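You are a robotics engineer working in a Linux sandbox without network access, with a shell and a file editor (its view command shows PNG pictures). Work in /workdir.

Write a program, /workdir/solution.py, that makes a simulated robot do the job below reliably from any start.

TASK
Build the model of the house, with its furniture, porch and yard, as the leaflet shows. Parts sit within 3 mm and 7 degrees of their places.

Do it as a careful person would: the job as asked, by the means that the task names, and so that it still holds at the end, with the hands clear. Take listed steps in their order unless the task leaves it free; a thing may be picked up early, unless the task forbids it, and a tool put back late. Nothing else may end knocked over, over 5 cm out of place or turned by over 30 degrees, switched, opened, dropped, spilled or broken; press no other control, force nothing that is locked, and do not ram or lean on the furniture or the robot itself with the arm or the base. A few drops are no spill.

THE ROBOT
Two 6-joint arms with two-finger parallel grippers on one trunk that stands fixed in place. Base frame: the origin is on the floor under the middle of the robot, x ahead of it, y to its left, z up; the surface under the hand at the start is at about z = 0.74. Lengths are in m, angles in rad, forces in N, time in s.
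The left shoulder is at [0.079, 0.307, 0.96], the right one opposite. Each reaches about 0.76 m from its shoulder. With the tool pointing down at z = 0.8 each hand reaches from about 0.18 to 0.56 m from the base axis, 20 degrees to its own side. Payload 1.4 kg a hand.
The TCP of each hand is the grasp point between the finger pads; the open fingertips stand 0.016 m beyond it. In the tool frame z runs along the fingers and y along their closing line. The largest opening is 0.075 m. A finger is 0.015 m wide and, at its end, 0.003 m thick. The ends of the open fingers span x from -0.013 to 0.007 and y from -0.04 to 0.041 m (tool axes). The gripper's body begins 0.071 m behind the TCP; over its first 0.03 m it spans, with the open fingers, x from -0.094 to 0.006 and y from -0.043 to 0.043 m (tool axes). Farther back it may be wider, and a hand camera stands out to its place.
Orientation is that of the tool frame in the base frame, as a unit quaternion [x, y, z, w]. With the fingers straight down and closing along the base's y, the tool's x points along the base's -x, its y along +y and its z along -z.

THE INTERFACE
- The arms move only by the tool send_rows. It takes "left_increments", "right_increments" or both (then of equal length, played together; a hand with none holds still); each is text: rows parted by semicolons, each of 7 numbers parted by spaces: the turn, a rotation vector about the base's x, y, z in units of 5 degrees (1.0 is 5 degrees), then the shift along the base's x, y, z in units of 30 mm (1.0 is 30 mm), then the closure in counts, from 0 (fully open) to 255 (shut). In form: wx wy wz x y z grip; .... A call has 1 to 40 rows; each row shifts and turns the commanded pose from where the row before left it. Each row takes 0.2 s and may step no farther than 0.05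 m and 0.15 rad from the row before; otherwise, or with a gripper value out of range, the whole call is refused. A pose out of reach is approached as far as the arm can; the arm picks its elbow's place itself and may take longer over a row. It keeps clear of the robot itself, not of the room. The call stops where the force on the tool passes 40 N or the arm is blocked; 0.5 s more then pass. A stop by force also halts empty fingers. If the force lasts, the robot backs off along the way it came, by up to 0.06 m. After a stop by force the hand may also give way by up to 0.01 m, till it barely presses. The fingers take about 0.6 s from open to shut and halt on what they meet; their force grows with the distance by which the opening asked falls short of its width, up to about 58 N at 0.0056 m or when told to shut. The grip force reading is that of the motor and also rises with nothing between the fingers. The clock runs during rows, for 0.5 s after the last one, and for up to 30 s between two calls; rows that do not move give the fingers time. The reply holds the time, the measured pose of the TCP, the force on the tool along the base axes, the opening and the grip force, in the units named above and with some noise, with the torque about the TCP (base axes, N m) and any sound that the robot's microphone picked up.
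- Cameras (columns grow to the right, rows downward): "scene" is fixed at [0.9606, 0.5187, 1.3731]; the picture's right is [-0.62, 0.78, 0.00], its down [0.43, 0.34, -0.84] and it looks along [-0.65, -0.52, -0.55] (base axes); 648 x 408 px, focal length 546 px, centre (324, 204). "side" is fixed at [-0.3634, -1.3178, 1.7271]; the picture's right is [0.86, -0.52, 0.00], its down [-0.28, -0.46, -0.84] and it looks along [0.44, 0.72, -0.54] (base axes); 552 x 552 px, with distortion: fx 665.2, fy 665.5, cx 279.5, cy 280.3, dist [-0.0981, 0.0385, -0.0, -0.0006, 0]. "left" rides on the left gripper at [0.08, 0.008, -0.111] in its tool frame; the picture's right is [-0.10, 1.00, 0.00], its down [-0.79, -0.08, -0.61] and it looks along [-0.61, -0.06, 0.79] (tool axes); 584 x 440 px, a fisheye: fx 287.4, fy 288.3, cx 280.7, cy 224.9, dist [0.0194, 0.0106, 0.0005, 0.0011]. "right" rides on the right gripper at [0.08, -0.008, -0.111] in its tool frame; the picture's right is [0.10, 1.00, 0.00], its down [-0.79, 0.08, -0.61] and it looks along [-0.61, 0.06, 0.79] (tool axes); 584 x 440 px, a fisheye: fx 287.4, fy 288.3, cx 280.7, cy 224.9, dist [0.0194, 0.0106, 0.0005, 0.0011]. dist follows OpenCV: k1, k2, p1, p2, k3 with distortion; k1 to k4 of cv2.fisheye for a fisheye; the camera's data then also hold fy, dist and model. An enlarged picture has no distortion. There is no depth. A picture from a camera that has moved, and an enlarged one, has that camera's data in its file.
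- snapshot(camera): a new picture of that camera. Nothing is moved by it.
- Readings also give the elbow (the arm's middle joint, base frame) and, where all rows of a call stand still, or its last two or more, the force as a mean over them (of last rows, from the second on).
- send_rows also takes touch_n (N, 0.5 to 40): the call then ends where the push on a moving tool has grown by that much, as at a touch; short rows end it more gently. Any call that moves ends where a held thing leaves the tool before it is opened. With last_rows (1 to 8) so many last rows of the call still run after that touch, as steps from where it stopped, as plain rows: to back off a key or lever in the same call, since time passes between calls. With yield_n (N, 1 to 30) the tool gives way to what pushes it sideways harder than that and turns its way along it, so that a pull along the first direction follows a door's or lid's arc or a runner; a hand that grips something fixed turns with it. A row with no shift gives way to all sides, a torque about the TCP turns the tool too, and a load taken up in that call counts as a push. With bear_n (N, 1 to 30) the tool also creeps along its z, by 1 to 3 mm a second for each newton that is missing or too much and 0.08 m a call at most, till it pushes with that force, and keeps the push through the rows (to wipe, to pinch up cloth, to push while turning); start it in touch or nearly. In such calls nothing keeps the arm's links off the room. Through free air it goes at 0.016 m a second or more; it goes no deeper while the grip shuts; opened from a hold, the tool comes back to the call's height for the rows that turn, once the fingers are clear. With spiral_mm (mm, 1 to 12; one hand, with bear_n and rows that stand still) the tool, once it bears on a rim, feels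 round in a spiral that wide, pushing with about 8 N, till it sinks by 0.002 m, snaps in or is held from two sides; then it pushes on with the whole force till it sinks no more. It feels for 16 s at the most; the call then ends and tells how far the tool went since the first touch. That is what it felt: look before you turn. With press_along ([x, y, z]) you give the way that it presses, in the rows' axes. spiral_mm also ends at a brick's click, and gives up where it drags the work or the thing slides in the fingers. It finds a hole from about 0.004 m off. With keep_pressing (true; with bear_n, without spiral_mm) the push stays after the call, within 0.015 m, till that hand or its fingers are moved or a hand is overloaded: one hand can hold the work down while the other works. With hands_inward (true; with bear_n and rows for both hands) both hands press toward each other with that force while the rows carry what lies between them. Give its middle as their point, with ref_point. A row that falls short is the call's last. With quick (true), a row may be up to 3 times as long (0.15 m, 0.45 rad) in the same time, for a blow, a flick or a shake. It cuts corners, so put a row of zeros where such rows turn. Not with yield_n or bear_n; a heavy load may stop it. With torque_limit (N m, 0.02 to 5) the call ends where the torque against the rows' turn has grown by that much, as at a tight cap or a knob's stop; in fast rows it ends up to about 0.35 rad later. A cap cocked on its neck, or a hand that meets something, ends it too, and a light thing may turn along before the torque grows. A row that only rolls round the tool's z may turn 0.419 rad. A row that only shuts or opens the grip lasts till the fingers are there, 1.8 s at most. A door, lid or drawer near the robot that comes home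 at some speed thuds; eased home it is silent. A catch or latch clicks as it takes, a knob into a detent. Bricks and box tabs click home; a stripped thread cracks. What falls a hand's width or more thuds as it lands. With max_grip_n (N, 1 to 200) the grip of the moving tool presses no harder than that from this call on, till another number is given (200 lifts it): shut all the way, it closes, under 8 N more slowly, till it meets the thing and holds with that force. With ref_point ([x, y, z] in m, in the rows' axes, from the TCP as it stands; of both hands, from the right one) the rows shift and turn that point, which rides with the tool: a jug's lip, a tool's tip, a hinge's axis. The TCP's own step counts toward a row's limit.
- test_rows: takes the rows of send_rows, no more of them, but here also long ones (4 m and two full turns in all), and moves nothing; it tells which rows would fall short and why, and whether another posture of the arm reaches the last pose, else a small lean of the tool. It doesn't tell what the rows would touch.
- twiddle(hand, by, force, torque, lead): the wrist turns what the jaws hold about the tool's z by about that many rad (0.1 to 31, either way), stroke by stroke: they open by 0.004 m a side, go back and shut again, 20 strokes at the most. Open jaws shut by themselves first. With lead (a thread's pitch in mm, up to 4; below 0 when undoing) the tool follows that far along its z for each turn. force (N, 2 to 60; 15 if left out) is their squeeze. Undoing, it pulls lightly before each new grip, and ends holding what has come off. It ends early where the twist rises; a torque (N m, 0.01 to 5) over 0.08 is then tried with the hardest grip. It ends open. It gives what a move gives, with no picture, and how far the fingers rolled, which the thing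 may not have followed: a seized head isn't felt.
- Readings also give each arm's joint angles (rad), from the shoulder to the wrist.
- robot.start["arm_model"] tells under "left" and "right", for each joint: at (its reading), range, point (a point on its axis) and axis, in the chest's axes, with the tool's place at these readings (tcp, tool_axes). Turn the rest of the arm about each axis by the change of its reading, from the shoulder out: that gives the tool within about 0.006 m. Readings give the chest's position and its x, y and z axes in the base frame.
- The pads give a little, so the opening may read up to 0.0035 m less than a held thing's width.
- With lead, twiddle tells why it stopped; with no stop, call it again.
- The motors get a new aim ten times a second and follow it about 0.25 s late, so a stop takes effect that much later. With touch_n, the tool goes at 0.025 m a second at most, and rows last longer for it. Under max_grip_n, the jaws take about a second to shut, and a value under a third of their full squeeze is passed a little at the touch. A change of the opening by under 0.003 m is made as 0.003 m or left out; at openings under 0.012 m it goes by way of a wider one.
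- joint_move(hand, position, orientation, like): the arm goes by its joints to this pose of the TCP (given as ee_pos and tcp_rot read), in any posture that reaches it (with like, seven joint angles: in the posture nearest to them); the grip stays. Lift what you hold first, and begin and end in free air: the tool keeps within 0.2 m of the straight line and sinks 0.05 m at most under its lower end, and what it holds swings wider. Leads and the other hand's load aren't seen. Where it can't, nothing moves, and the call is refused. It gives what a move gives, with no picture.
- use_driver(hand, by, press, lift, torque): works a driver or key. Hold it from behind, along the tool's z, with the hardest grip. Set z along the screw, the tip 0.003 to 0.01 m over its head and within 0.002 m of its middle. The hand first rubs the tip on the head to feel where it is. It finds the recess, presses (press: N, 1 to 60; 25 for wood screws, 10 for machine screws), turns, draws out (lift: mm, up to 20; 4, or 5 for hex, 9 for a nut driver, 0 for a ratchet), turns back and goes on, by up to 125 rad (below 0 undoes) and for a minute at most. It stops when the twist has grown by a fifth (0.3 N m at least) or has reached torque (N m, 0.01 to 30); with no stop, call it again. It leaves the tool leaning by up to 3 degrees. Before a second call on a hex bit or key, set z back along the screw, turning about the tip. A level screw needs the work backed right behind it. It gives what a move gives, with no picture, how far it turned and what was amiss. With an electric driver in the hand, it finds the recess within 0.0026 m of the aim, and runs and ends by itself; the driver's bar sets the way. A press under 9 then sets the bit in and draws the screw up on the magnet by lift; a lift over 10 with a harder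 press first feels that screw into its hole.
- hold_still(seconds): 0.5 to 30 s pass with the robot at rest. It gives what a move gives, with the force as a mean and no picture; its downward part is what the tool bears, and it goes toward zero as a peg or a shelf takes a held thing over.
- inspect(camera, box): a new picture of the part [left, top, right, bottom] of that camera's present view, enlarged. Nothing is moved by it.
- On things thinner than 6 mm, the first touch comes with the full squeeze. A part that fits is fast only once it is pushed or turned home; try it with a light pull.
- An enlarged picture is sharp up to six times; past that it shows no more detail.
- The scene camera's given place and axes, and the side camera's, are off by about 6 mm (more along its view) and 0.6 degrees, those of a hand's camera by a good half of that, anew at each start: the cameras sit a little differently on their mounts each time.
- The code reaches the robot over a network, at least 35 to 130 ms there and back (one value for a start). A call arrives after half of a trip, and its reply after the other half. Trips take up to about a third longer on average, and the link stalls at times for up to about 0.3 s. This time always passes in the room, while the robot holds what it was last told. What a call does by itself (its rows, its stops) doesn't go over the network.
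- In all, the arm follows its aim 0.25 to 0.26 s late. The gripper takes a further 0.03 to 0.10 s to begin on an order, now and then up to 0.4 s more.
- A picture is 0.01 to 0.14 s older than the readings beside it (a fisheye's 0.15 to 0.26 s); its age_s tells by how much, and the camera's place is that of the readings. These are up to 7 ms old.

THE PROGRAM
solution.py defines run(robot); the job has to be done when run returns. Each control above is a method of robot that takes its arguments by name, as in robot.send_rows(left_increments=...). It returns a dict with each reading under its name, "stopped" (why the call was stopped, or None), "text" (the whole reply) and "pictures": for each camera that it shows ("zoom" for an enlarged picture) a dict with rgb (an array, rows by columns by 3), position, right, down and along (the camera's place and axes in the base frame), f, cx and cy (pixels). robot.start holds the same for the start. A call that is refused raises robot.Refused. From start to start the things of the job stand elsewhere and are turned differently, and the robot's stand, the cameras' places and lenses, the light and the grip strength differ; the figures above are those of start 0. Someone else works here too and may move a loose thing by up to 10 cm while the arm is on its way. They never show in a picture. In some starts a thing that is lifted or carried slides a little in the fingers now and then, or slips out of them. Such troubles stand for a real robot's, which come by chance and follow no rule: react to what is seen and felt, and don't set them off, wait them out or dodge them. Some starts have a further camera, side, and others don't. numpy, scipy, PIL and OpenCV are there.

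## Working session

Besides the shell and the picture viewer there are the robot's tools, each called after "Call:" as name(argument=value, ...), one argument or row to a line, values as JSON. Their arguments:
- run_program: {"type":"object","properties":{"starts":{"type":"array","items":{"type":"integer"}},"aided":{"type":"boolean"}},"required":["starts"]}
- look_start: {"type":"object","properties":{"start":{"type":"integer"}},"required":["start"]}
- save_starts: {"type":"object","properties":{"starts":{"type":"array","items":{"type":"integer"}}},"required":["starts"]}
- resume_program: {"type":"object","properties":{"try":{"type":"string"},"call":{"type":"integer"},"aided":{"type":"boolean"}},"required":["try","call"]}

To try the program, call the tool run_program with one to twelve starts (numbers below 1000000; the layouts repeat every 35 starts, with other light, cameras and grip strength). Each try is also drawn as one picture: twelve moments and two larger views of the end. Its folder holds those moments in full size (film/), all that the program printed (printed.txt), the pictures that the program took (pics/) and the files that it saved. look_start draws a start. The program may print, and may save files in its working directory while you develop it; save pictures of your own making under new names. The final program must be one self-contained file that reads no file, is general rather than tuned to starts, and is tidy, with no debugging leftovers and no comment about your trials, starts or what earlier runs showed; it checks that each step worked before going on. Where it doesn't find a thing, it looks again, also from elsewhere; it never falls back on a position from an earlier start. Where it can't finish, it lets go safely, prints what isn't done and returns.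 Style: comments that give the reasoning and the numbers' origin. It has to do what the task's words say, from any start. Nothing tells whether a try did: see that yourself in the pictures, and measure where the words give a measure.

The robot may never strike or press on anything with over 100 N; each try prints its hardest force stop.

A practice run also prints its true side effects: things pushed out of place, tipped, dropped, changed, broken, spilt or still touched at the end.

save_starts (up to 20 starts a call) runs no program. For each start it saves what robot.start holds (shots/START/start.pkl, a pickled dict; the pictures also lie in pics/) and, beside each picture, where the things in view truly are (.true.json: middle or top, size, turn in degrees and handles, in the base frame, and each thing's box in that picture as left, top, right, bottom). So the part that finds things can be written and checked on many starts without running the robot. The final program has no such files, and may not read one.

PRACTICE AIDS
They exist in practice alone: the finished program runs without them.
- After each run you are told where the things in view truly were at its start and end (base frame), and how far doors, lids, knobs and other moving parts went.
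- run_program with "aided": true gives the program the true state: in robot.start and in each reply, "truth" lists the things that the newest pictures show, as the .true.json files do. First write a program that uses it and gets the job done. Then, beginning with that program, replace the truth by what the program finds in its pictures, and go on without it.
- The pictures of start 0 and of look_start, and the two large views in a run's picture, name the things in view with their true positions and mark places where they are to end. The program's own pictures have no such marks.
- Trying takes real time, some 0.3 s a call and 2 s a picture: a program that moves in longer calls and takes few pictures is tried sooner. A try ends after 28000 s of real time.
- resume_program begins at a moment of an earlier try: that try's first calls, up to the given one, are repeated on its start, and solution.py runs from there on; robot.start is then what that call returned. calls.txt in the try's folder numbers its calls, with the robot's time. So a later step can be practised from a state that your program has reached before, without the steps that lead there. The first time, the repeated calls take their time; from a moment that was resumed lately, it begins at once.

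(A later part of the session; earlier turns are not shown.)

Call:
run_program(
  starts=[81,85,120,116,138,144,159,131,155,17,18,21],
)

```text
start 81: the program ran to its end; ended at 3486 s after 1027 calls; force stops 0; side effects: none; picture: runs/034_start81/film.png
truly, at the start (base frame, m): model lawn base middle [0.374, -0.099, 0.76], turned -91.0 degrees; brick doorway wall middle [0.278, 0.152, 0.788], turned -91.0 degrees; long brick wall middle [0.368, 0.151, 0.788], turned -91.0 degrees; short brick wall middle [0.472, 0.084, 0.788], turned -1.0 degrees; short brick wall middle [0.473, 0.174, 0.788], turned -1.0 degrees; long blue wall middle [0.233, 0.153, 0.788], turned -91.0 degrees; long blue wall middle [0.323, 0.151, 0.788], turned -91.0 degrees; short blue wall middle [0.473, 0.129, 0.788], turned -1.0 degrees; short blue wall middle [0.474, 0.219, 0.788], turned -1.0 degrees; tiny dining table middle [0.275, 0.35, 0.764], turned -92.0 degrees; tiny sofa middle [0.319, 0.293, 0.764], turned 32.0 degrees; tiny bed middle [0.468, 0.299, 0.764], turned 95.0 degrees; porch column middle [0.494, -0.491, 0.785], turned -91.0 degrees; porch column middle [0.284, -0.488, 0.785], turned -91.0 degrees; porch roof middle [0.397, 0.36, 0.76], turned 52.0 degrees; model tree middle [0.334, -0.458, 0.782], turned -108.0 degrees
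truly, at the end (base frame, m): model lawn base middle [0.374, -0.099, 0.76], turned -91.0 degrees; brick doorway wall middle [0.35, -0.099, 0.798], turned -91.0 degrees; long brick wall middle [0.455, -0.101, 0.798], turned -91.0 degrees; short brick wall middle [0.402, -0.172, 0.798], turned -1.0 degrees; short brick wall middle [0.404, -0.028, 0.798], turned -1.0 degrees; long blue wall middle [0.455, -0.1, 0.871], turned -91.0 degrees; long blue wall middle [0.35, -0.099, 0.871], turned -91.0 degrees; short blue wall middle [0.402, -0.172, 0.871], turned -1.0 degrees; short blue wall middle [0.403, -0.028, 0.871], turned 0.0 degrees; tiny dining table middle [0.402, -0.132, 0.778], turned 89.0 degrees; tiny sofa middle [0.415, -0.072, 0.778], turned -91.0 degrees; tiny bed middle [0.402, -0.142, 0.851], turned -91.0 degrees; porch column middle [0.322, -0.118, 0.795], turned 89.0 degrees; porch column middle [0.323, -0.08, 0.795], turned -1.0 degrees; porch roof middle [0.322, -0.099, 0.833], turned -91.0 degrees; model tree middle [0.31, 0.002, 0.796], turned 125.0 degrees
 RESEAT c876 long_blue 3.9 6.9
seated 20 worst [1.4 3.6] confirms 16
time 3675 calls 1027 mem 385

start 85: the program ran to its end; ended at 3291 s after 1056 calls; force stops 0; side effects: none; picture: runs/034_start85/film.png
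truly, at the start (base frame, m): model lawn base middle [0.445, -0.1, 0.76], turned -90.0 degrees; brick doorway wall middle [0.345, 0.15, 0.788], turned -90.0 degrees; long brick wall middle [0.435, 0.15, 0.788], turned -90.0 degrees; short brick wall middle [0.54, 0.085, 0.788], turned 0.0 degrees; short brick wall middle [0.54, 0.175, 0.788], turned 0.0 degrees; long blue wall middle [0.3, 0.15, 0.788], turned -90.0 degrees; long blue wall middle [0.39, 0.15, 0.788], turned -90.0 degrees; short blue wall middle [0.54, 0.13, 0.788], turned 0.0 degrees; short blue wall middle [0.54, 0.22, 0.788], turned 0.0 degrees; tiny dining table middle [0.341, 0.332, 0.764], turned -72.0 degrees; tiny sofa middle [0.476, 0.304, 0.764], turned 166.0 degrees; tiny bed middle [0.643, 0.33, 0.755], turned -157.0 degrees; porch column middle [0.57, -0.49, 0.785], turned -90.0 degrees; porch column middle [0.36, -0.49, 0.785], turned -90.0 degrees; porch roof middle [0.557, 0.385, 0.752], turned 171.0 degrees; model tree middle [0.419, -0.459, 0.782], turned 77.0 degrees
truly, at the end (base frame, m): model lawn base middle [0.445, -0.1, 0.76], turned -90.0 degrees; brick doorway wall middle [0.421, -0.1, 0.798], turned -90.0 degrees; long brick wall middle [0.525, -0.1, 0.798], turned -90.0 degrees; short brick wall middle [0.473, -0.172, 0.798], turned 0.0 degrees; short brick wall middle [0.473, -0.028, 0.798], turned 0.0 degrees; long blue wall middle [0.526, -0.1, 0.871], turned -90.0 degrees; long blue wall middle [0.421, -0.099, 0.871], turned -90.0 degrees; short blue wall middle [0.473, -0.171, 0.871], turned 1.0 degrees; short blue wall middle [0.473, -0.027, 0.871], turned 0.0 degrees; tiny dining table middle [0.473, -0.132, 0.778], turned -90.0 degrees; tiny sofa middle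 [0.485, -0.072, 0.778], turned -90.0 degrees; tiny bed middle [0.474, -0.142, 0.851], turned -90.0 degrees; porch column middle [0.393, -0.119, 0.795], turned -90.0 degrees; porch column middle [0.393, -0.081, 0.795], turned 0.0 degrees; porch roof middle [0.393, -0.1, 0.833], turned -90.0 degrees; model tree middle [0.379, 0.0, 0.796], turned -70.0 degrees
seated 20 worst [1.8 2.4] confirms 9
time 3511 calls 1056 mem 370

start 120: the program ran to its end; ended at 3496 s after 1075 calls; force stops 0; side effects: none; picture: runs/034_start120/film.png
truly, at the start (base frame, m): model lawn base middle [0.445, -0.1, 0.76], turned -90.0 degrees; brick doorway wall middle [0.345, 0.15, 0.788], turned -90.0 degrees; long brick wall middle [0.435, 0.15, 0.788], turned -90.0 degrees; short brick wall middle [0.54, 0.085, 0.788], turned 0.0 degrees; short brick wall middle [0.54, 0.175, 0.788], turned 0.0 degrees; long blue wall middle [0.3, 0.15, 0.788], turned -90.0 degrees; long blue wall middle [0.39, 0.15, 0.788], turned -90.0 degrees; short blue wall middle [0.54, 0.13, 0.788], turned 0.0 degrees; short blue wall middle [0.54, 0.22, 0.788], turned 0.0 degrees; tiny dining table middle [0.341, 0.332, 0.764], turned -72.0 degrees; tiny sofa middle [0.476, 0.304, 0.764], turned 166.0 degrees; tiny bed middle [0.643, 0.33, 0.755], turned -157.0 degrees; porch column middle [0.57, -0.49, 0.785], turned -90.0 degrees; porch column middle [0.36, -0.49, 0.785], turned -90.0 degrees; porch roof middle [0.557, 0.385, 0.752], turned 171.0 degrees; model tree middle [0.419, -0.459, 0.782], turned 77.0 degrees
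truly, at the end (base frame, m): model lawn base middle [0.445, -0.1, 0.76], turned -90.0 degrees; brick doorway wall middle [0.419, -0.1, 0.798], turned -90.0 degrees; long brick wall middle [0.525, -0.1, 0.798], turned -90.0 degrees; short brick wall middle [0.473, -0.172, 0.798], turned 0.0 degrees; short brick wall middle [0.473, -0.028, 0.798], turned 0.0 degrees; long blue wall middle [0.526, -0.1, 0.871], turned -90.0 degrees; long blue wall middle [0.422, -0.1, 0.871], turned -90.0 degrees; short blue wall middle [0.474, -0.172, 0.871], turned 0.0 degrees; short blue wall middle [0.474, -0.028, 0.871], turned 0.0 degrees; tiny dining table middle [0.473, -0.132, 0.778], turned -90.0 degrees; tiny sofa middle [0.485, -0.072, 0.778], turned -90.0 degrees; tiny bed middle [0.474, -0.142, 0.851], turned -90.0 degrees; porch column middle [0.393, -0.119, 0.795], turned -90.0 degrees; porch column middle [0.393, -0.081, 0.795], turned 0.0 degrees; porch roof middle [0.393, -0.1, 0.833], turned 90.0 degrees; model tree middle [0.379, 0.0, 0.796], turned -62.0 degrees
TROUBLE c526 step 9 the porch roof does not show before the right hand
seated 20 worst [2.2 3.3] confirms 13
time 3632 calls 1075 mem 407

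start 116: the program ran to its end; ended at 3183 s after 953 calls; force stops 0; side effects: none; picture: runs/034_start116/film.png
truly, at the start (base frame, m): model lawn base middle [0.374, -0.099, 0.76], turned -91.0 degrees; brick doorway wall middle [0.278, 0.152, 0.788], turned -91.0 degrees; long brick wall middle [0.368, 0.151, 0.788], turned -91.0 degrees; short brick wall middle [0.472, 0.084, 0.788], turned -1.0 degrees; short brick wall middle [0.473, 0.174, 0.788], turned -1.0 degrees; long blue wall middle [0.233, 0.153, 0.788], turned -91.0 degrees; long blue wall middle [0.323, 0.151, 0.788], turned -91.0 degrees; short blue wall middle [0.473, 0.129, 0.788], turned -1.0 degrees; short blue wall middle [0.474, 0.219, 0.788], turned -1.0 degrees; tiny dining table middle [0.275, 0.35, 0.764], turned -92.0 degrees; tiny sofa middle [0.319, 0.293, 0.764], turned 32.0 degrees; tiny bed middle [0.468, 0.299, 0.764], turned 95.0 degrees; porch column middle [0.494, -0.491, 0.785], turned -91.0 degrees; porch column middle [0.284, -0.488, 0.785], turned -91.0 degrees; porch roof middle [0.397, 0.36, 0.76], turned 52.0 degrees; model tree middle [0.334, -0.458, 0.782], turned -108.0 degrees
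truly, at the end (base frame, m): model lawn base middle [0.374, -0.099, 0.76], turned -91.0 degrees; brick doorway wall middle [0.35, -0.099, 0.798], turned -91.0 degrees; long brick wall middle [0.455, -0.1, 0.798], turned -91.0 degrees; short brick wall middle [0.402, -0.172, 0.798], turned -1.0 degrees; short brick wall middle [0.403, -0.028, 0.798], turned -1.0 degrees; long blue wall middle [0.456, -0.101, 0.871], turned -91.0 degrees; long blue wall middle [0.351, -0.099, 0.871], turned -91.0 degrees; short blue wall middle [0.401, -0.173, 0.871], turned -1.0 degrees; short blue wall middle [0.404, -0.028, 0.871], turned -1.0 degrees; tiny dining table middle [0.402, -0.132, 0.778], turned 89.0 degrees; tiny sofa middle [0.414, -0.072, 0.778], turned -91.0 degrees; tiny bed middle [0.403, -0.142, 0.851], turned -91.0 degrees; porch column middle [0.322, -0.117, 0.795], turned 89.0 degrees; porch column middle [0.323, -0.08, 0.795], turned -1.0 degrees; porch roof middle [0.322, -0.099, 0.833], turned -91.0 degrees; model tree middle [0.31, 0.002, 0.796], turned 104.0 degrees
TROUBLE c188 step 3 the right arm stopped: a pose was out of reach
seated 20 worst [2.  2.9] confirms 10
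time 3339 calls 953 mem 384

start 138: the program ran to its end; ended at 3257 s after 919 calls; force stops 0; side effects: none; picture: runs/034_start138/film.png
truly, at the start (base frame, m): model lawn base middle [0.365, -0.078, 0.76], turned 167.0 degrees; brick doorway wall middle [0.245, 0.2, 0.788], turned -90.0 degrees; long brick wall middle [0.335, 0.2, 0.788], turned -90.0 degrees; short brick wall middle [0.44, 0.135, 0.788], turned 0.0 degrees; short brick wall middle [0.44, 0.225, 0.788], turned 0.0 degrees; long blue wall middle [0.2, 0.2, 0.788], turned -90.0 degrees; long blue wall middle [0.29, 0.2, 0.788], turned -90.0 degrees; short blue wall middle [0.44, 0.18, 0.788], turned 0.0 degrees; short blue wall middle [0.44, 0.27, 0.788], turned 0.0 degrees; tiny dining table middle [0.215, 0.335, 0.764], turned -90.0 degrees; tiny sofa middle [0.377, 0.42, 0.755], turned -162.0 degrees; tiny bed middle [0.458, 0.437, 0.755], turned -73.0 degrees; porch column middle [0.47, -0.44, 0.785], turned -90.0 degrees; porch column middle [0.26, -0.44, 0.785], turned -90.0 degrees; porch roof middle [0.296, 0.327, 0.761], turned -116.0 degrees; model tree middle [0.315, -0.44, 0.786], turned -90.0 degrees
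truly, at the end (base frame, m): model lawn base middle [0.365, -0.078, 0.76], turned 167.0 degrees; brick doorway wall middle [0.371, -0.055, 0.798], turned -13.0 degrees; long brick wall middle [0.347, -0.156, 0.798], turned -13.0 degrees; short brick wall middle [0.288, -0.089, 0.798], turned -103.0 degrees; short brick wall middle [0.428, -0.122, 0.798], turned -103.0 degrees; long blue wall middle [0.347, -0.156, 0.871], turned 167.0 degrees; long blue wall middle [0.371, -0.054, 0.871], turned -13.0 degrees; short blue wall middle [0.288, -0.088, 0.871], turned -103.0 degrees; short blue wall middle [0.428, -0.122, 0.871], turned -103.0 degrees; tiny dining table middle [0.327, -0.098, 0.778], turned 167.0 degrees; tiny sofa middle [0.383, -0.124, 0.778], turned 167.0 degrees; tiny bed middle [0.318, -0.096, 0.851], turned 167.0 degrees; porch column middle [0.396, -0.032, 0.795], turned -14.0 degrees; porch column middle [0.358, -0.023, 0.795], turned -13.0 degrees; porch roof middle [0.377, -0.027, 0.833], turned 167.0 degrees; model tree middle [0.246, -0.114, 0.796], turned 10.0 degrees
seated 20 worst [1.2 3.8] confirms 12
time 3452 calls 919 mem 358

start 144: the program ran to its end; ended at 3119 s after 949 calls; force stops 0; side effects: none; picture: runs/034_start144/film.png
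truly, at the start (base frame, m): model lawn base middle [0.341, -0.08, 0.76], turned -96.0 degrees; brick doorway wall middle [0.245, 0.15, 0.788], turned -90.0 degrees; long brick wall middle [0.335, 0.15, 0.788], turned -90.0 degrees; short brick wall middle [0.44, 0.085, 0.788], turned 0.0 degrees; short brick wall middle [0.44, 0.175, 0.788], turned 0.0 degrees; long blue wall middle [0.2, 0.15, 0.788], turned -90.0 degrees; long blue wall middle [0.29, 0.15, 0.788], turned -90.0 degrees; short blue wall middle [0.44, 0.13, 0.788], turned 0.0 degrees; short blue wall middle [0.44, 0.22, 0.788], turned 0.0 degrees; tiny dining table middle [0.215, 0.285, 0.764], turned -90.0 degrees; tiny sofa middle [0.522, 0.406, 0.755], turned -99.0 degrees; tiny bed middle [0.357, 0.323, 0.764], turned 106.0 degrees; porch column middle [0.47, -0.49, 0.785], turned -90.0 degrees; porch column middle [0.26, -0.49, 0.785], turned -90.0 degrees; porch roof middle [0.459, 0.348, 0.761], turned -42.0 degrees; model tree middle [0.315, -0.49, 0.786], turned -90.0 degrees
truly, at the end (base frame, m): model lawn base middle [0.341, -0.08, 0.76], turned -96.0 degrees; brick doorway wall middle [0.317, -0.077, 0.798], turned -96.0 degrees; long brick wall middle [0.421, -0.088, 0.798], turned -96.0 degrees; short brick wall middle [0.361, -0.155, 0.798], turned -6.0 degrees; short brick wall middle [0.377, -0.011, 0.798], turned -6.0 degrees; long blue wall middle [0.421, -0.089, 0.871], turned -96.0 degrees; long blue wall middle [0.317, -0.077, 0.871], turned -97.0 degrees; short blue wall middle [0.361, -0.155, 0.871], turned -6.0 degrees; short blue wall middle [0.377, -0.012, 0.871], turned -6.0 degrees; tiny dining table middle [0.365, -0.115, 0.778], turned -96.0 degrees; tiny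 sofa middle [0.384, -0.057, 0.778], turned -96.0 degrees; tiny bed middle [0.365, -0.125, 0.851], turned -96.0 degrees; porch column middle [0.287, -0.093, 0.795], turned 84.0 degrees; porch column middle [0.291, -0.055, 0.795], turned -6.0 degrees; porch roof middle [0.289, -0.075, 0.833], turned -96.0 degrees; model tree middle [0.286, 0.027, 0.796], turned -75.0 degrees
TROUBLE c133 step 2 no grasp brings the table to its place
seated 20 worst [1.9 2.9] confirms 8
time 3330 calls 949 mem 402

start 159: the program ran to its end; ended at 1228 s after 188 calls; force stops 0; side effects: none; picture: runs/034_start159/film.png
truly, at the start (base frame, m): model lawn base middle [0.367, -0.028, 0.76], turned 175.0 degrees; brick doorway wall middle [0.245, 0.2, 0.788], turned -90.0 degrees; long brick wall middle [0.335, 0.2, 0.788], turned -90.0 degrees; short brick wall middle [0.44, 0.135, 0.788], turned 0.0 degrees; short brick wall middle [0.44, 0.225, 0.788], turned 0.0 degrees; long blue wall middle [0.2, 0.2, 0.788], turned -90.0 degrees; long blue wall middle [0.29, 0.2, 0.788], turned -90.0 degrees; short blue wall middle [0.44, 0.18, 0.788], turned 0.0 degrees; short blue wall middle [0.44, 0.27, 0.788], turned 0.0 degrees; tiny dining table middle [0.215, 0.335, 0.764], turned -90.0 degrees; tiny sofa middle [0.501, 0.434, 0.752], turned 173.0 degrees; tiny bed middle [0.409, 0.387, 0.764], turned -156.0 degrees; porch column middle [0.47, -0.44, 0.785], turned -90.0 degrees; porch column middle [0.26, -0.44, 0.785], turned -90.0 degrees; porch roof middle [0.488, 0.348, 0.761], turned -153.0 degrees; model tree middle [0.309, -0.408, 0.782], turned 80.0 degrees
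truly, at the end (base frame, m): model lawn base middle [0.367, -0.028, 0.76], turned 175.0 degrees; brick doorway wall middle [0.245, 0.2, 0.788], turned -90.0 degrees; long brick wall middle [0.335, 0.2, 0.788], turned -90.0 degrees; short brick wall middle [0.44, 0.135, 0.788], turned 0.0 degrees; short brick wall middle [0.44, 0.225, 0.788], turned 0.0 degrees; long blue wall middle [0.2, 0.2, 0.788], turned -90.0 degrees; long blue wall middle [0.29, 0.2, 0.788], turned -90.0 degrees; short blue wall middle [0.44, 0.18, 0.788], turned 0.0 degrees; short blue wall middle [0.44, 0.27, 0.788], turned 0.0 degrees; tiny dining table middle [0.215, 0.335, 0.764], turned -90.0 degrees; tiny sofa middle [0.501, 0.434, 0.752], turned 173.0 degrees; tiny bed middle [0.409, 0.387, 0.764], turned -156.0 degrees; porch column middle [0.47, -0.44, 0.785], turned -90.0 degrees; porch column middle [0.26, -0.44, 0.785], turned -90.0 degrees; porch roof middle [0.39, 0.101, 0.761], turned -2.0 degrees; model tree middle [0.309, -0.408, 0.782], turned 80.0 degrees
TROUBLE c119 step 1 no grasp brings the sofa to its place
TROUBLE c124 step 1 no grasp brings the sofa to its place
TROUBLE c128 step 1 no grasp brings the sofa to its place
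TROUBLE c132 step 1 no grasp brings the sofa to its place
TROUBLE c136 step 1 no grasp brings the sofa to its place
TROUBLE c140 step 1 no grasp brings the sofa to its place
TROUBLE c144 step 1 no grasp brings the sofa to its place
TROUBLE c148 step 1 no grasp brings the sofa to its place
TROUBLE c152 step 1 no grasp brings the sofa to its place
TROUBLE c156 step 1 no grasp brings the sofa to its place
TROUBLE c160 step 1 no grasp brings the sofa to its place
TROUBLE c164 step 1 no grasp brings the sofa to its place
TROUBLE c168 step 1 no grasp brings the sofa to its place
TROUBLE c172 step 1 no grasp brings the sofa to its place
TROUBLE c176 step 1 no grasp brings the sofa to its place
TROUBLE c180 step 1 no grasp brings the sofa to its place
TROUBLE c184 step 1 no grasp brings the sofa to its place
seated 0 worst [0 0] confirms 23
time 2381 calls 188 mem 402

start 131: the program did not end by itself; ended at 196 s after 62 calls; force stops 0; side effects: none; picture: runs/034_start131/film.png
truly, at the start (base frame, m): model lawn base middle [0.345, -0.1, 0.76], turned -90.0 degrees; brick doorway wall middle [0.245, 0.15, 0.788], turned -90.0 degrees; long brick wall middle [0.335, 0.15, 0.788], turned -90.0 degrees; short brick wall middle [0.44, 0.085, 0.788], turned 0.0 degrees; short brick wall middle [0.44, 0.175, 0.788], turned 0.0 degrees; long blue wall middle [0.2, 0.15, 0.788], turned -90.0 degrees; long blue wall middle [0.29, 0.15, 0.788], turned -90.0 degrees; short blue wall middle [0.44, 0.13, 0.788], turned 0.0 degrees; short blue wall middle [0.44, 0.22, 0.788], turned 0.0 degrees; tiny dining table middle [0.24, 0.296, 0.764], turned -53.0 degrees; tiny sofa middle [0.34, 0.387, 0.755], turned -64.0 degrees; tiny bed middle [0.438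, 0.296, 0.764], turned 6.0 degrees; porch column middle [0.47, -0.49, 0.785], turned -90.0 degrees; porch column middle [0.26, -0.49, 0.785], turned -90.0 degrees; porch roof middle [0.49, 0.419, 0.752], turned -129.0 degrees; model tree middle [0.315, -0.49, 0.786], turned -90.0 degrees
truly, at the end (base frame, m): model lawn base middle [0.345, -0.1, 0.76], turned -90.0 degrees; brick doorway wall middle [0.245, 0.15, 0.788], turned -90.0 degrees; long brick wall middle [0.335, 0.15, 0.788], turned -90.0 degrees; short brick wall middle [0.44, 0.085, 0.788], turned 0.0 degrees; short brick wall middle [0.44, 0.175, 0.788], turned 0.0 degrees; long blue wall middle [0.2, 0.15, 0.788], turned -90.0 degrees; long blue wall middle [0.29, 0.15, 0.788], turned -90.0 degrees; short blue wall middle [0.44, 0.13, 0.788], turned 0.0 degrees; short blue wall middle [0.44, 0.22, 0.788], turned 0.0 degrees; tiny dining table middle [0.24, 0.296, 0.764], turned -53.0 degrees; tiny sofa middle [0.34, 0.387, 0.755], turned -64.0 degrees; tiny bed middle [0.438, 0.296, 0.764], turned 6.0 degrees; porch column middle [0.47, -0.49, 0.785], turned -90.0 degrees; porch column middle [0.26, -0.49, 0.785], turned -90.0 degrees; porch roof middle [0.49, 0.419, 0.752], turned -129.0 degrees; model tree middle [0.315, -0.49, 0.786], turned -90.0 degrees

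start 155: the program ran to its end; ended at 3260 s after 979 calls; force stops 0; side effects: none; picture: runs/034_start155/film.png
truly, at the start (base frame, m): model lawn base middle [0.445, -0.1, 0.76], turned -90.0 degrees; brick doorway wall middle [0.345, 0.15, 0.788], turned -90.0 degrees; long brick wall middle [0.435, 0.15, 0.788], turned -90.0 degrees; short brick wall middle [0.54, 0.085, 0.788], turned 0.0 degrees; short brick wall middle [0.54, 0.175, 0.788], turned 0.0 degrees; long blue wall middle [0.3, 0.15, 0.788], turned -90.0 degrees; long blue wall middle [0.39, 0.15, 0.788], turned -90.0 degrees; short blue wall middle [0.54, 0.13, 0.788], turned 0.0 degrees; short blue wall middle [0.54, 0.22, 0.788], turned 0.0 degrees; tiny dining table middle [0.341, 0.332, 0.764], turned -72.0 degrees; tiny sofa middle [0.476, 0.304, 0.764], turned 166.0 degrees; tiny bed middle [0.643, 0.33, 0.755], turned -157.0 degrees; porch column middle [0.57, -0.49, 0.785], turned -90.0 degrees; porch column middle [0.36, -0.49, 0.785], turned -90.0 degrees; porch roof middle [0.557, 0.385, 0.752], turned 171.0 degrees; model tree middle [0.419, -0.459, 0.782], turned 77.0 degrees
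truly, at the end (base frame, m): model lawn base middle [0.445, -0.1, 0.76], turned -90.0 degrees; brick doorway wall middle [0.421, -0.1, 0.798], turned -90.0 degrees; long brick wall middle [0.525, -0.1, 0.798], turned -90.0 degrees; short brick wall middle [0.473, -0.172, 0.798], turned 0.0 degrees; short brick wall middle [0.473, -0.028, 0.798], turned 0.0 degrees; long blue wall middle [0.526, -0.101, 0.871], turned -90.0 degrees; long blue wall middle [0.422, -0.101, 0.871], turned -90.0 degrees; short blue wall middle [0.474, -0.173, 0.871], turned 0.0 degrees; short blue wall middle [0.474, -0.029, 0.871], turned 0.0 degrees; tiny dining table middle [0.473, -0.132, 0.778], turned -90.0 degrees; porch column middle [0.393, -0.119, 0.795], turned -90.0 degrees; porch column middle [0.393, -0.081, 0.795], turned 0.0 degrees; porch roof middle [0.392, -0.1, 0.833], turned 90.0 degrees; model tree middle [0.379, 0.0, 0.796], turned -68.0 degrees; model tree middle [0.507, -0.208, 0.796], turned -80.0 degrees; tiny yard sign middle [0.375, -0.188, 0.787], turned 90.0 degrees
TROUBLE c776 step 17 the right arm has no free way
seated 20 worst [2.2 2.2] confirms 11
time 3439 calls 979 mem 413

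start 17: the program ran to its end; ended at 3500 s after 1054 calls; force stops 0; side effects: none; picture: runs/034_start17/film.png
truly, at the start (base frame, m): model lawn base middle [0.345, -0.05, 0.76], turned -90.0 degrees; brick doorway wall middle [0.245, 0.2, 0.788], turned -90.0 degrees; long brick wall middle [0.335, 0.2, 0.788], turned -90.0 degrees; short brick wall middle [0.44, 0.135, 0.788], turned 0.0 degrees; short brick wall middle [0.44, 0.225, 0.788], turned 0.0 degrees; long blue wall middle [0.2, 0.2, 0.788], turned -90.0 degrees; long blue wall middle [0.29, 0.2, 0.788], turned -90.0 degrees; short blue wall middle [0.44, 0.18, 0.788], turned 0.0 degrees; short blue wall middle [0.44, 0.27, 0.788], turned 0.0 degrees; tiny dining table middle [0.245, 0.383, 0.764], turned 132.0 degrees; tiny sofa middle [0.535, 0.317, 0.755], turned 57.0 degrees; tiny bed middle [0.368, 0.319, 0.764], turned 53.0 degrees; porch column middle [0.47, -0.44, 0.785], turned -90.0 degrees; porch column middle [0.26, -0.44, 0.785], turned -90.0 degrees; porch roof middle [0.499, 0.386, 0.761], turned -169.0 degrees; model tree middle [0.315, -0.44, 0.786], turned -90.0 degrees
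truly, at the end (base frame, m): model lawn base middle [0.345, -0.05, 0.76], turned -90.0 degrees; brick doorway wall middle [0.321, -0.051, 0.798], turned -90.0 degrees; long brick wall middle [0.425, -0.05, 0.798], turned -90.0 degrees; short brick wall middle [0.373, -0.122, 0.798], turned 0.0 degrees; short brick wall middle [0.373, 0.022, 0.798], turned 0.0 degrees; long blue wall middle [0.425, -0.05, 0.871], turned -90.0 degrees; long blue wall middle [0.321, -0.05, 0.871], turned -90.0 degrees; short blue wall middle [0.374, -0.122, 0.871], turned 0.0 degrees; short blue wall middle [0.373, 0.022, 0.871], turned 0.0 degrees; tiny dining table middle [0.373, -0.082, 0.778], turned -90.0 degrees; tiny sofa middle [0.385, -0.022, 0.778], turned -90.0 degrees; tiny bed middle [0.374, -0.092, 0.851], turned -91.0 degrees; porch column middle [0.293, -0.069, 0.795], turned 90.0 degrees; porch column middle [0.293, -0.031, 0.795], turned 0.0 degrees; porch roof middle [0.293, -0.05, 0.833], turned 90.0 degrees; model tree middle [0.279, 0.05, 0.796], turned 69.0 degrees
  !! call 113 stopped in row 6 (left hand): the held thing left the tool; the commanded pose is now the measured one []
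TROUBLE c113 step 1 the left arm stopped: stopped in row 6 (left hand): the held thing left the tool; the commanded pose is now the measured one
seated 20 worst [1.6 3.2] confirms 11
time 3620 calls 1054 mem 400

start 18: the program ran to its end; ended at 3180 s after 948 calls; force stops 0; side effects: none; picture: runs/034_start18/film.png
truly, at the start (base frame, m): model lawn base middle [0.395, -0.1, 0.76], turned -90.0 degrees; brick doorway wall middle [0.295, 0.15, 0.788], turned -90.0 degrees; long brick wall middle [0.385, 0.15, 0.788], turned -90.0 degrees; short brick wall middle [0.49, 0.085, 0.788], turned 0.0 degrees; short brick wall middle [0.49, 0.175, 0.788], turned 0.0 degrees; long blue wall middle [0.25, 0.15, 0.788], turned -90.0 degrees; long blue wall middle [0.34, 0.15, 0.788], turned -90.0 degrees; short blue wall middle [0.49, 0.13, 0.788], turned 0.0 degrees; short blue wall middle [0.49, 0.22, 0.788], turned 0.0 degrees; tiny dining table middle [0.288, 0.274, 0.764], turned -130.0 degrees; tiny sofa middle [0.372, 0.384, 0.755], turned 90.0 degrees; tiny bed middle [0.306, 0.383, 0.755], turned 131.0 degrees; porch column middle [0.52, -0.49, 0.785], turned -90.0 degrees; porch column middle [0.31, -0.49, 0.785], turned -90.0 degrees; porch roof middle [0.448, 0.31, 0.761], turned -111.0 degrees; model tree middle [0.374, -0.466, 0.782], turned 5.0 degrees
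truly, at the end (base frame, m): model lawn base middle [0.395, -0.1, 0.76], turned -90.0 degrees; brick doorway wall middle [0.371, -0.1, 0.798], turned -90.0 degrees; long brick wall middle [0.475, -0.1, 0.798], turned -90.0 degrees; short brick wall middle [0.423, -0.172, 0.798], turned 0.0 degrees; short brick wall middle [0.423, -0.028, 0.798], turned 0.0 degrees; long blue wall middle [0.475, -0.1, 0.871], turned -90.0 degrees; long blue wall middle [0.371, -0.1, 0.871], turned -90.0 degrees; short blue wall middle [0.423, -0.172, 0.871], turned 0.0 degrees; short blue wall middle [0.423, -0.028, 0.871], turned 0.0 degrees; tiny dining table middle [0.423, -0.132, 0.778], turned -90.0 degrees; tiny sofa middle [0.435, -0.072, 0.778], turned -90.0 degrees; tiny bed middle [0.424, -0.142, 0.851], turned -90.0 degrees; porch column middle [0.343, -0.119, 0.795], turned 0.0 degrees; porch column middle [0.343, -0.081, 0.795], turned 0.0 degrees; porch roof middle [0.343, -0.1, 0.833], turned 89.0 degrees; model tree middle [0.329, 0.0, 0.796], turned 47.0 degrees
TROUBLE c697 step 16 the long blue wall does not show before the right hand
seated 20 worst [2.2 2.8] confirms 9
time 3260 calls 948 mem 405

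start 21: the program ran to its end; ended at 3630 s after 1061 calls; force stops 0; side effects: none; picture: runs/034_start21/film.png
truly, at the start (base frame, m): model lawn base middle [0.395, -0.1, 0.76], turned -90.0 degrees; brick doorway wall middle [0.295, 0.15, 0.788], turned -90.0 degrees; long brick wall middle [0.385, 0.15, 0.788], turned -90.0 degrees; short brick wall middle [0.49, 0.085, 0.788], turned 0.0 degrees; short brick wall middle [0.49, 0.175, 0.788], turned 0.0 degrees; long blue wall middle [0.25, 0.15, 0.788], turned -90.0 degrees; long blue wall middle [0.34, 0.15, 0.788], turned -90.0 degrees; short blue wall middle [0.49, 0.13, 0.788], turned 0.0 degrees; short blue wall middle [0.49, 0.22, 0.788], turned 0.0 degrees; tiny dining table middle [0.265, 0.285, 0.764], turned -90.0 degrees; tiny sofa middle [0.421, 0.277, 0.764], turned 82.0 degrees; tiny bed middle [0.544, 0.374, 0.755], turned 99.0 degrees; porch column middle [0.52, -0.49, 0.785], turned -90.0 degrees; porch column middle [0.31, -0.49, 0.785], turned -90.0 degrees; porch roof middle [0.317, 0.366, 0.758], turned 85.0 degrees; model tree middle [0.365, -0.49, 0.786], turned -90.0 degrees
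truly, at the end (base frame, m): model lawn base middle [0.395, -0.1, 0.76], turned -90.0 degrees; brick doorway wall middle [0.371, -0.1, 0.798], turned -90.0 degrees; long brick wall middle [0.475, -0.1, 0.798], turned -90.0 degrees; short brick wall middle [0.423, -0.172, 0.798], turned 0.0 degrees; short brick wall middle [0.423, -0.028, 0.798], turned 0.0 degrees; long blue wall middle [0.476, -0.101, 0.871], turned -90.0 degrees; long blue wall middle [0.372, -0.1, 0.871], turned -90.0 degrees; short blue wall middle [0.424, -0.173, 0.871], turned 0.0 degrees; short blue wall middle [0.424, -0.029, 0.871], turned 0.0 degrees; tiny dining table middle [0.423, -0.132, 0.778], turned -90.0 degrees; tiny sofa middle [0.435, -0.072, 0.778], turned -90.0 degrees; tiny bed middle [0.425, -0.143, 0.851], turned -90.0 degrees; porch column middle [0.343, -0.119, 0.795], turned 0.0 degrees; porch column middle [0.343, -0.081, 0.795], turned 90.0 degrees; porch roof middle [0.343, -0.101, 0.833], turned -90.0 degrees; model tree middle [0.329, 0.0, 0.796], turned -68.0 degrees
 RESEAT c715 upper_flo 2.4 0.2
 RESEAT c745 upper_flo 1.9 0.3
seated 20 worst [1.9 2. ] confirms 17
time 3801 calls 1061 mem 486
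```

```bash
cd /workdir/runs/034_start131; cat printed.txt | tail -20; tail -8 log.txt | cut -c1-200; tail -4 calls.txt; ls; ls -la rec | tail -5; cd ../../dev;  ./lg 034_start159 85 130 | grep -v "fixed\|     rel\|   fix " | cut -c1-190 | head -50
```

```text
  m19 c58 p[27] ok 0.5s lawn_base 0.70/148 | cam[-0.   0.1  0.1 -0.1  0.2  0.2]
   travel left 1 2.0s [ 0.  -0.3 -0.   0.8 -0.8 -0. ]
  m20 c60 p[28] ok 0.2s lawn_base 0.42/0 | cam[ 0.1  0.2  0.  -0.2 -0.5 -1.3]
   travel left 1 2.5s [-0.2  0.4  0.1 -1.4  1.6 -1.6]
  m21 c62 p[29] ok 0.2s lawn_base 0.58/22 | cam[-0.   0.2  0.1 -0.   0.8 -1.1]
  leaflet (223.9 62.2 -9.9 yaw -0.9 lean 0.1) found
 find_missing 1 roof upper_flo porch_roo table bed sofa
  find roof 1 700 0.61 (401.5 -374.9 756.5 yaw 4.8 lean 0.6) 11.8s
59 188.9 s send_rows
60 189.0 s snapshot
61 196.3 s send_rows
62 196.4 s snapshot
calls.txt
film
film.png
log.txt
pics
printed.txt
rec
solution.py
-rw-r--r-- 1 agent agent  51682 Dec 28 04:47 m017.pkl
-rw-r--r-- 1 agent agent  51760 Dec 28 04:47 m018.pkl
-rw-r--r-- 1 agent agent  51916 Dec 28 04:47 m019.pkl
-rw-r--r-- 1 agent agent  51994 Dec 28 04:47 m020.pkl
-rw-r--r-- 1 agent agent  52072 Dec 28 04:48 m021.pkl
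  m30 c86 p[38] ok 0.5s lawn_base 0.42/0 | cam[0.2 0.1 0.2 0 0.1 0.1]
   travel right 2 3.5s [0.2 0.1 0.2 -1.4 0.1 -1.9]
  m31 c89 p[39] ok 1.2s lawn_base 0.42/0 | cam[0.3 -0.1 0 -0.3 0.1 0.6]
  near tree 0.66 (313.8 -404.3 758.2 yaw 16.3 lean 0.3) [0.9 -1 7.5 1.5 -0.2 -0.4] 1.5s
  there
STEP c89 t545 mem 402
 confirm bed (415.0 391.7 756.8 yaw -156.4 lean 1.4)
   travel left 1 3.3s [0.3 0.3 -0.1 -0.6 0.3 1.2]
  m32 c91 p[40] ok 0.5s lawn_base 0.42/0 | cam[-0.3 0.3 0.1 -0.2 0 0.1]
   travel left 1 2.1s [-0.6 -0.4 -0.3 -0.3 0.8 -0.1]
  m33 c93 p[41] ok 0.5s lawn_base 0.42/0 | cam[-0.1 0.1 0 -0.4 -0.2 -0.1]
  find bed 1 81 0.58 (415.6 391.5 756.6 yaw -156.2 lean 0.7) 0.7s
  find bed 1 81 0.20 (406.5 388.9 756.4 yaw -153.3 lean 68.8) 1.2s
  find bed 1 81 0.17 (415.6 396.3 773.4 yaw 118.8 lean 91.5) 1.4s
  find bed 1 81 0.13 (419.0 376.4 770.8 yaw -129.7 lean 89.6) 2.3s
  find bed 1 81 0.23 (419.2 393.9 763.1 yaw -163.4 lean 87.5) 1.9s
  find bed 1 81 0.17 (416.2 395.4 761.1 yaw 22.4 lean 176.1) 1.6s
  find bed 1 81 0.17 (414.2 387.5 761.3 yaw -153.2 lean 45.0) 1.1s
  find bed 1 81 0.24 (404.9 390.6 757.6 yaw -113.8 lean 67.7) 0.3s
  find bed 1 81 0.23 (403.9 391.3 756.2 yaw 30.1 lean 74.7) 0.3s
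  near bed 0.58 (415.6 391.5 756.5 yaw -156.2 lean 0.7) [-0.3 1.1 0.2 0.6 -0.2 -0.3] 12.2s
  there
STEP c93 t568 mem 402
 confirm sofa (506.0 434.3 741.9 yaw 174.4 lean 8.3)
   travel left 1 6.0s [0.2 0.8 0 -1.3 -1.4 0.7]
  m34 c95 p[42] ok 0.3s lawn_base 0.42/0 | cam[0.1 0 0.1 0 0.2 0.8]
   travel left 1 2.2s [-0.2 -0.4 -0.1 1.3 0.9 0.9]
  m35 c97 p[43] ok 0.1s lawn_base 0.42/0 | cam[0 0.1 0 -0.3 0 0 ]
  find sofa 1 81 0.28 (514.9 431.4 746.0 yaw 177.5 lean 17.2) 0.3s
  find sofa 1 81 0.21 (484.4 439.3 759.3 yaw 166.1 lean 73.0) 0.4s
  find sofa 1 81 0.39 (507.0 430.6 751.4 yaw -6.9 lean 89.3) 0.3s
  find sofa 1 81 0.51 (507.0 430.1 751.4 yaw 172.2 lean 93.3) 0.3s
  find sofa 1 81 0.21 (500.0 427.0 768.2 yaw 177.9 lean 89.6) 0.4s
  find sofa 1 81 0.30 (504.9 442.0 761.5 yaw -7.7 lean 170.8) 0.4s
  find sofa 1 81 0.51 (507.0 430.2 751.4 yaw 172.5 lean 93.1) 0.3s
  find sofa 1 81 0.24 (484.8 434.1 757.2 yaw -172.6 lean 73.3) 0.3s
  find sofa 1 81 0.25 (484.6 436.7 758.4 yaw 19.0 lean 72.7) 0.4s
  find sofa 1 81 0.35 (509.5 432.4 752.7 yaw -8.8 lean 76.1) 0.7s
  near sofa 0.51 (507.0 430.2 751.4 yaw 172.5 lean 93.1) [-84.7 8.4 0.1 1 -4.1 9.5] 4.3s
  there
STEP c97 t584 mem 402
 TAKE c97 left porch_roo (493.9 351.7 748.6 yaw 26.8 lean 0.1) width 58.0 lean 16 [0 0 11]
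   travel left 2 10.8s [-0.1 -0.4 -0.2 -0.3 0.7 0.7]
  m36 c100 p[44] ok 0.8s porch_roo 0.63/100 | cam[0 0 -0.1 -0.8 -0.6 -0.4] porch_roo[-0.5 0.2 0.1 0.9 -0.3 -0.1]
   glide c101 39 [0 0.1 0.5 -0.5 -0.9 -0.3] lead [8 9 -11 2 -2 6] F [-1 0 1]
   shut 57.4 34.1 [-0.1 0 -0.1 0.4 -0.2 0.1]
   glide c104 19 [0 0.2 -0.1 -1.4 -1 -1.5] lead [4 -4 -13 8 0 4] F [0 0 -2]
STEP c104 t634 mem 402
 PUT c104 left porch_roo SPOT (397.8 103.8 749.1 yaw 178.8 lean 0.1) lean 16
   travel left 3 10.0s [0.1 0 0.1 0.7 0.4 -0.2]
```

```bash
cd /workdir; ls runs | tail -30; ls runs/034_start131 runs/034_start131/rec; wc -l dev/*.py | tail -40; free -m
```

```text
032_start39
032_start40
032_start42
032_start50
032_start63
032_start70
032_start71
032_start93
033_start103
033_start105
033_start106
033_start12
033_start14
033_start16
033_start48
033_start79
033_start81
033_start85
034_start116
034_start120
034_start131
034_start138
034_start144
034_start155
034_start159
034_start17
034_start18
034_start21
034_start81
034_start85
runs/034_start131:
calls.txt
film
film.png
log.txt
pics
printed.txt
rec
solution.py

runs/034_start131/rec:
000.png
001.png
002.png
003.png
004.png
005.png
006.png
007.png
008.png
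009.png
010.png
011.png
012.png
013.png
014.png
015.png
016.png
017.png
018.png
019.png
020.png
021.png
022.png
023.png
024.png
025.png
026.png
027.png
028.png
029.png
find1.pkl
holders.pkl
m001.pkl
m002.pkl
m003.pkl
m004.pkl
m005.pkl
m006.pkl
m007.pkl
m008.pkl
m009.pkl
m010.pkl
m011.pkl
m012.pkl
m013.pkl
m014.pkl
m015.pkl
m016.pkl
m017.pkl
m018.pkl
m019.pkl
m020.pkl
m021.pkl
     4 dev/t1.py
     8 dev/t2.py
     9 dev/u1.py
    38 dev/u2.py
    17 dev/u3.py
    39 dev/u4.py
    15 dev/u5.py
    23 dev/u6.py
     4 dev/u7.py
    17 dev/u8.py
    14 dev/u9.py
     4 dev/v1.py
    18 dev/v2.py
    22 dev/v3.py
    11 dev/v4.py
     9 dev/v5.py
    13 dev/v6.py
    24 dev/v7.py
    15 dev/v8.py
    19 dev/v9.py
    19 dev/w1.py
     5 dev/w2.py
    15 dev/w3.py
    17 dev/w4.py
    24 dev/w5.py
     9 dev/w6.py
     9 dev/w7.py
    12 dev/w8.py
     9 dev/x1.py
    10 dev/x2.py
    26 dev/y1.py
    15 dev/y2.py
    19 dev/y3.py
    11 dev/y4.py
    22 dev/y5.py
    31 dev/z_exp.py
   184 dev/z_log.py
    17 dev/z_mov.py
    20 dev/z_run.py
  4785 total
               total        used        free      shared  buff/cache   available
Mem:            3984         441        2744          13        1094        3543
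Swap:              0           0           0
```

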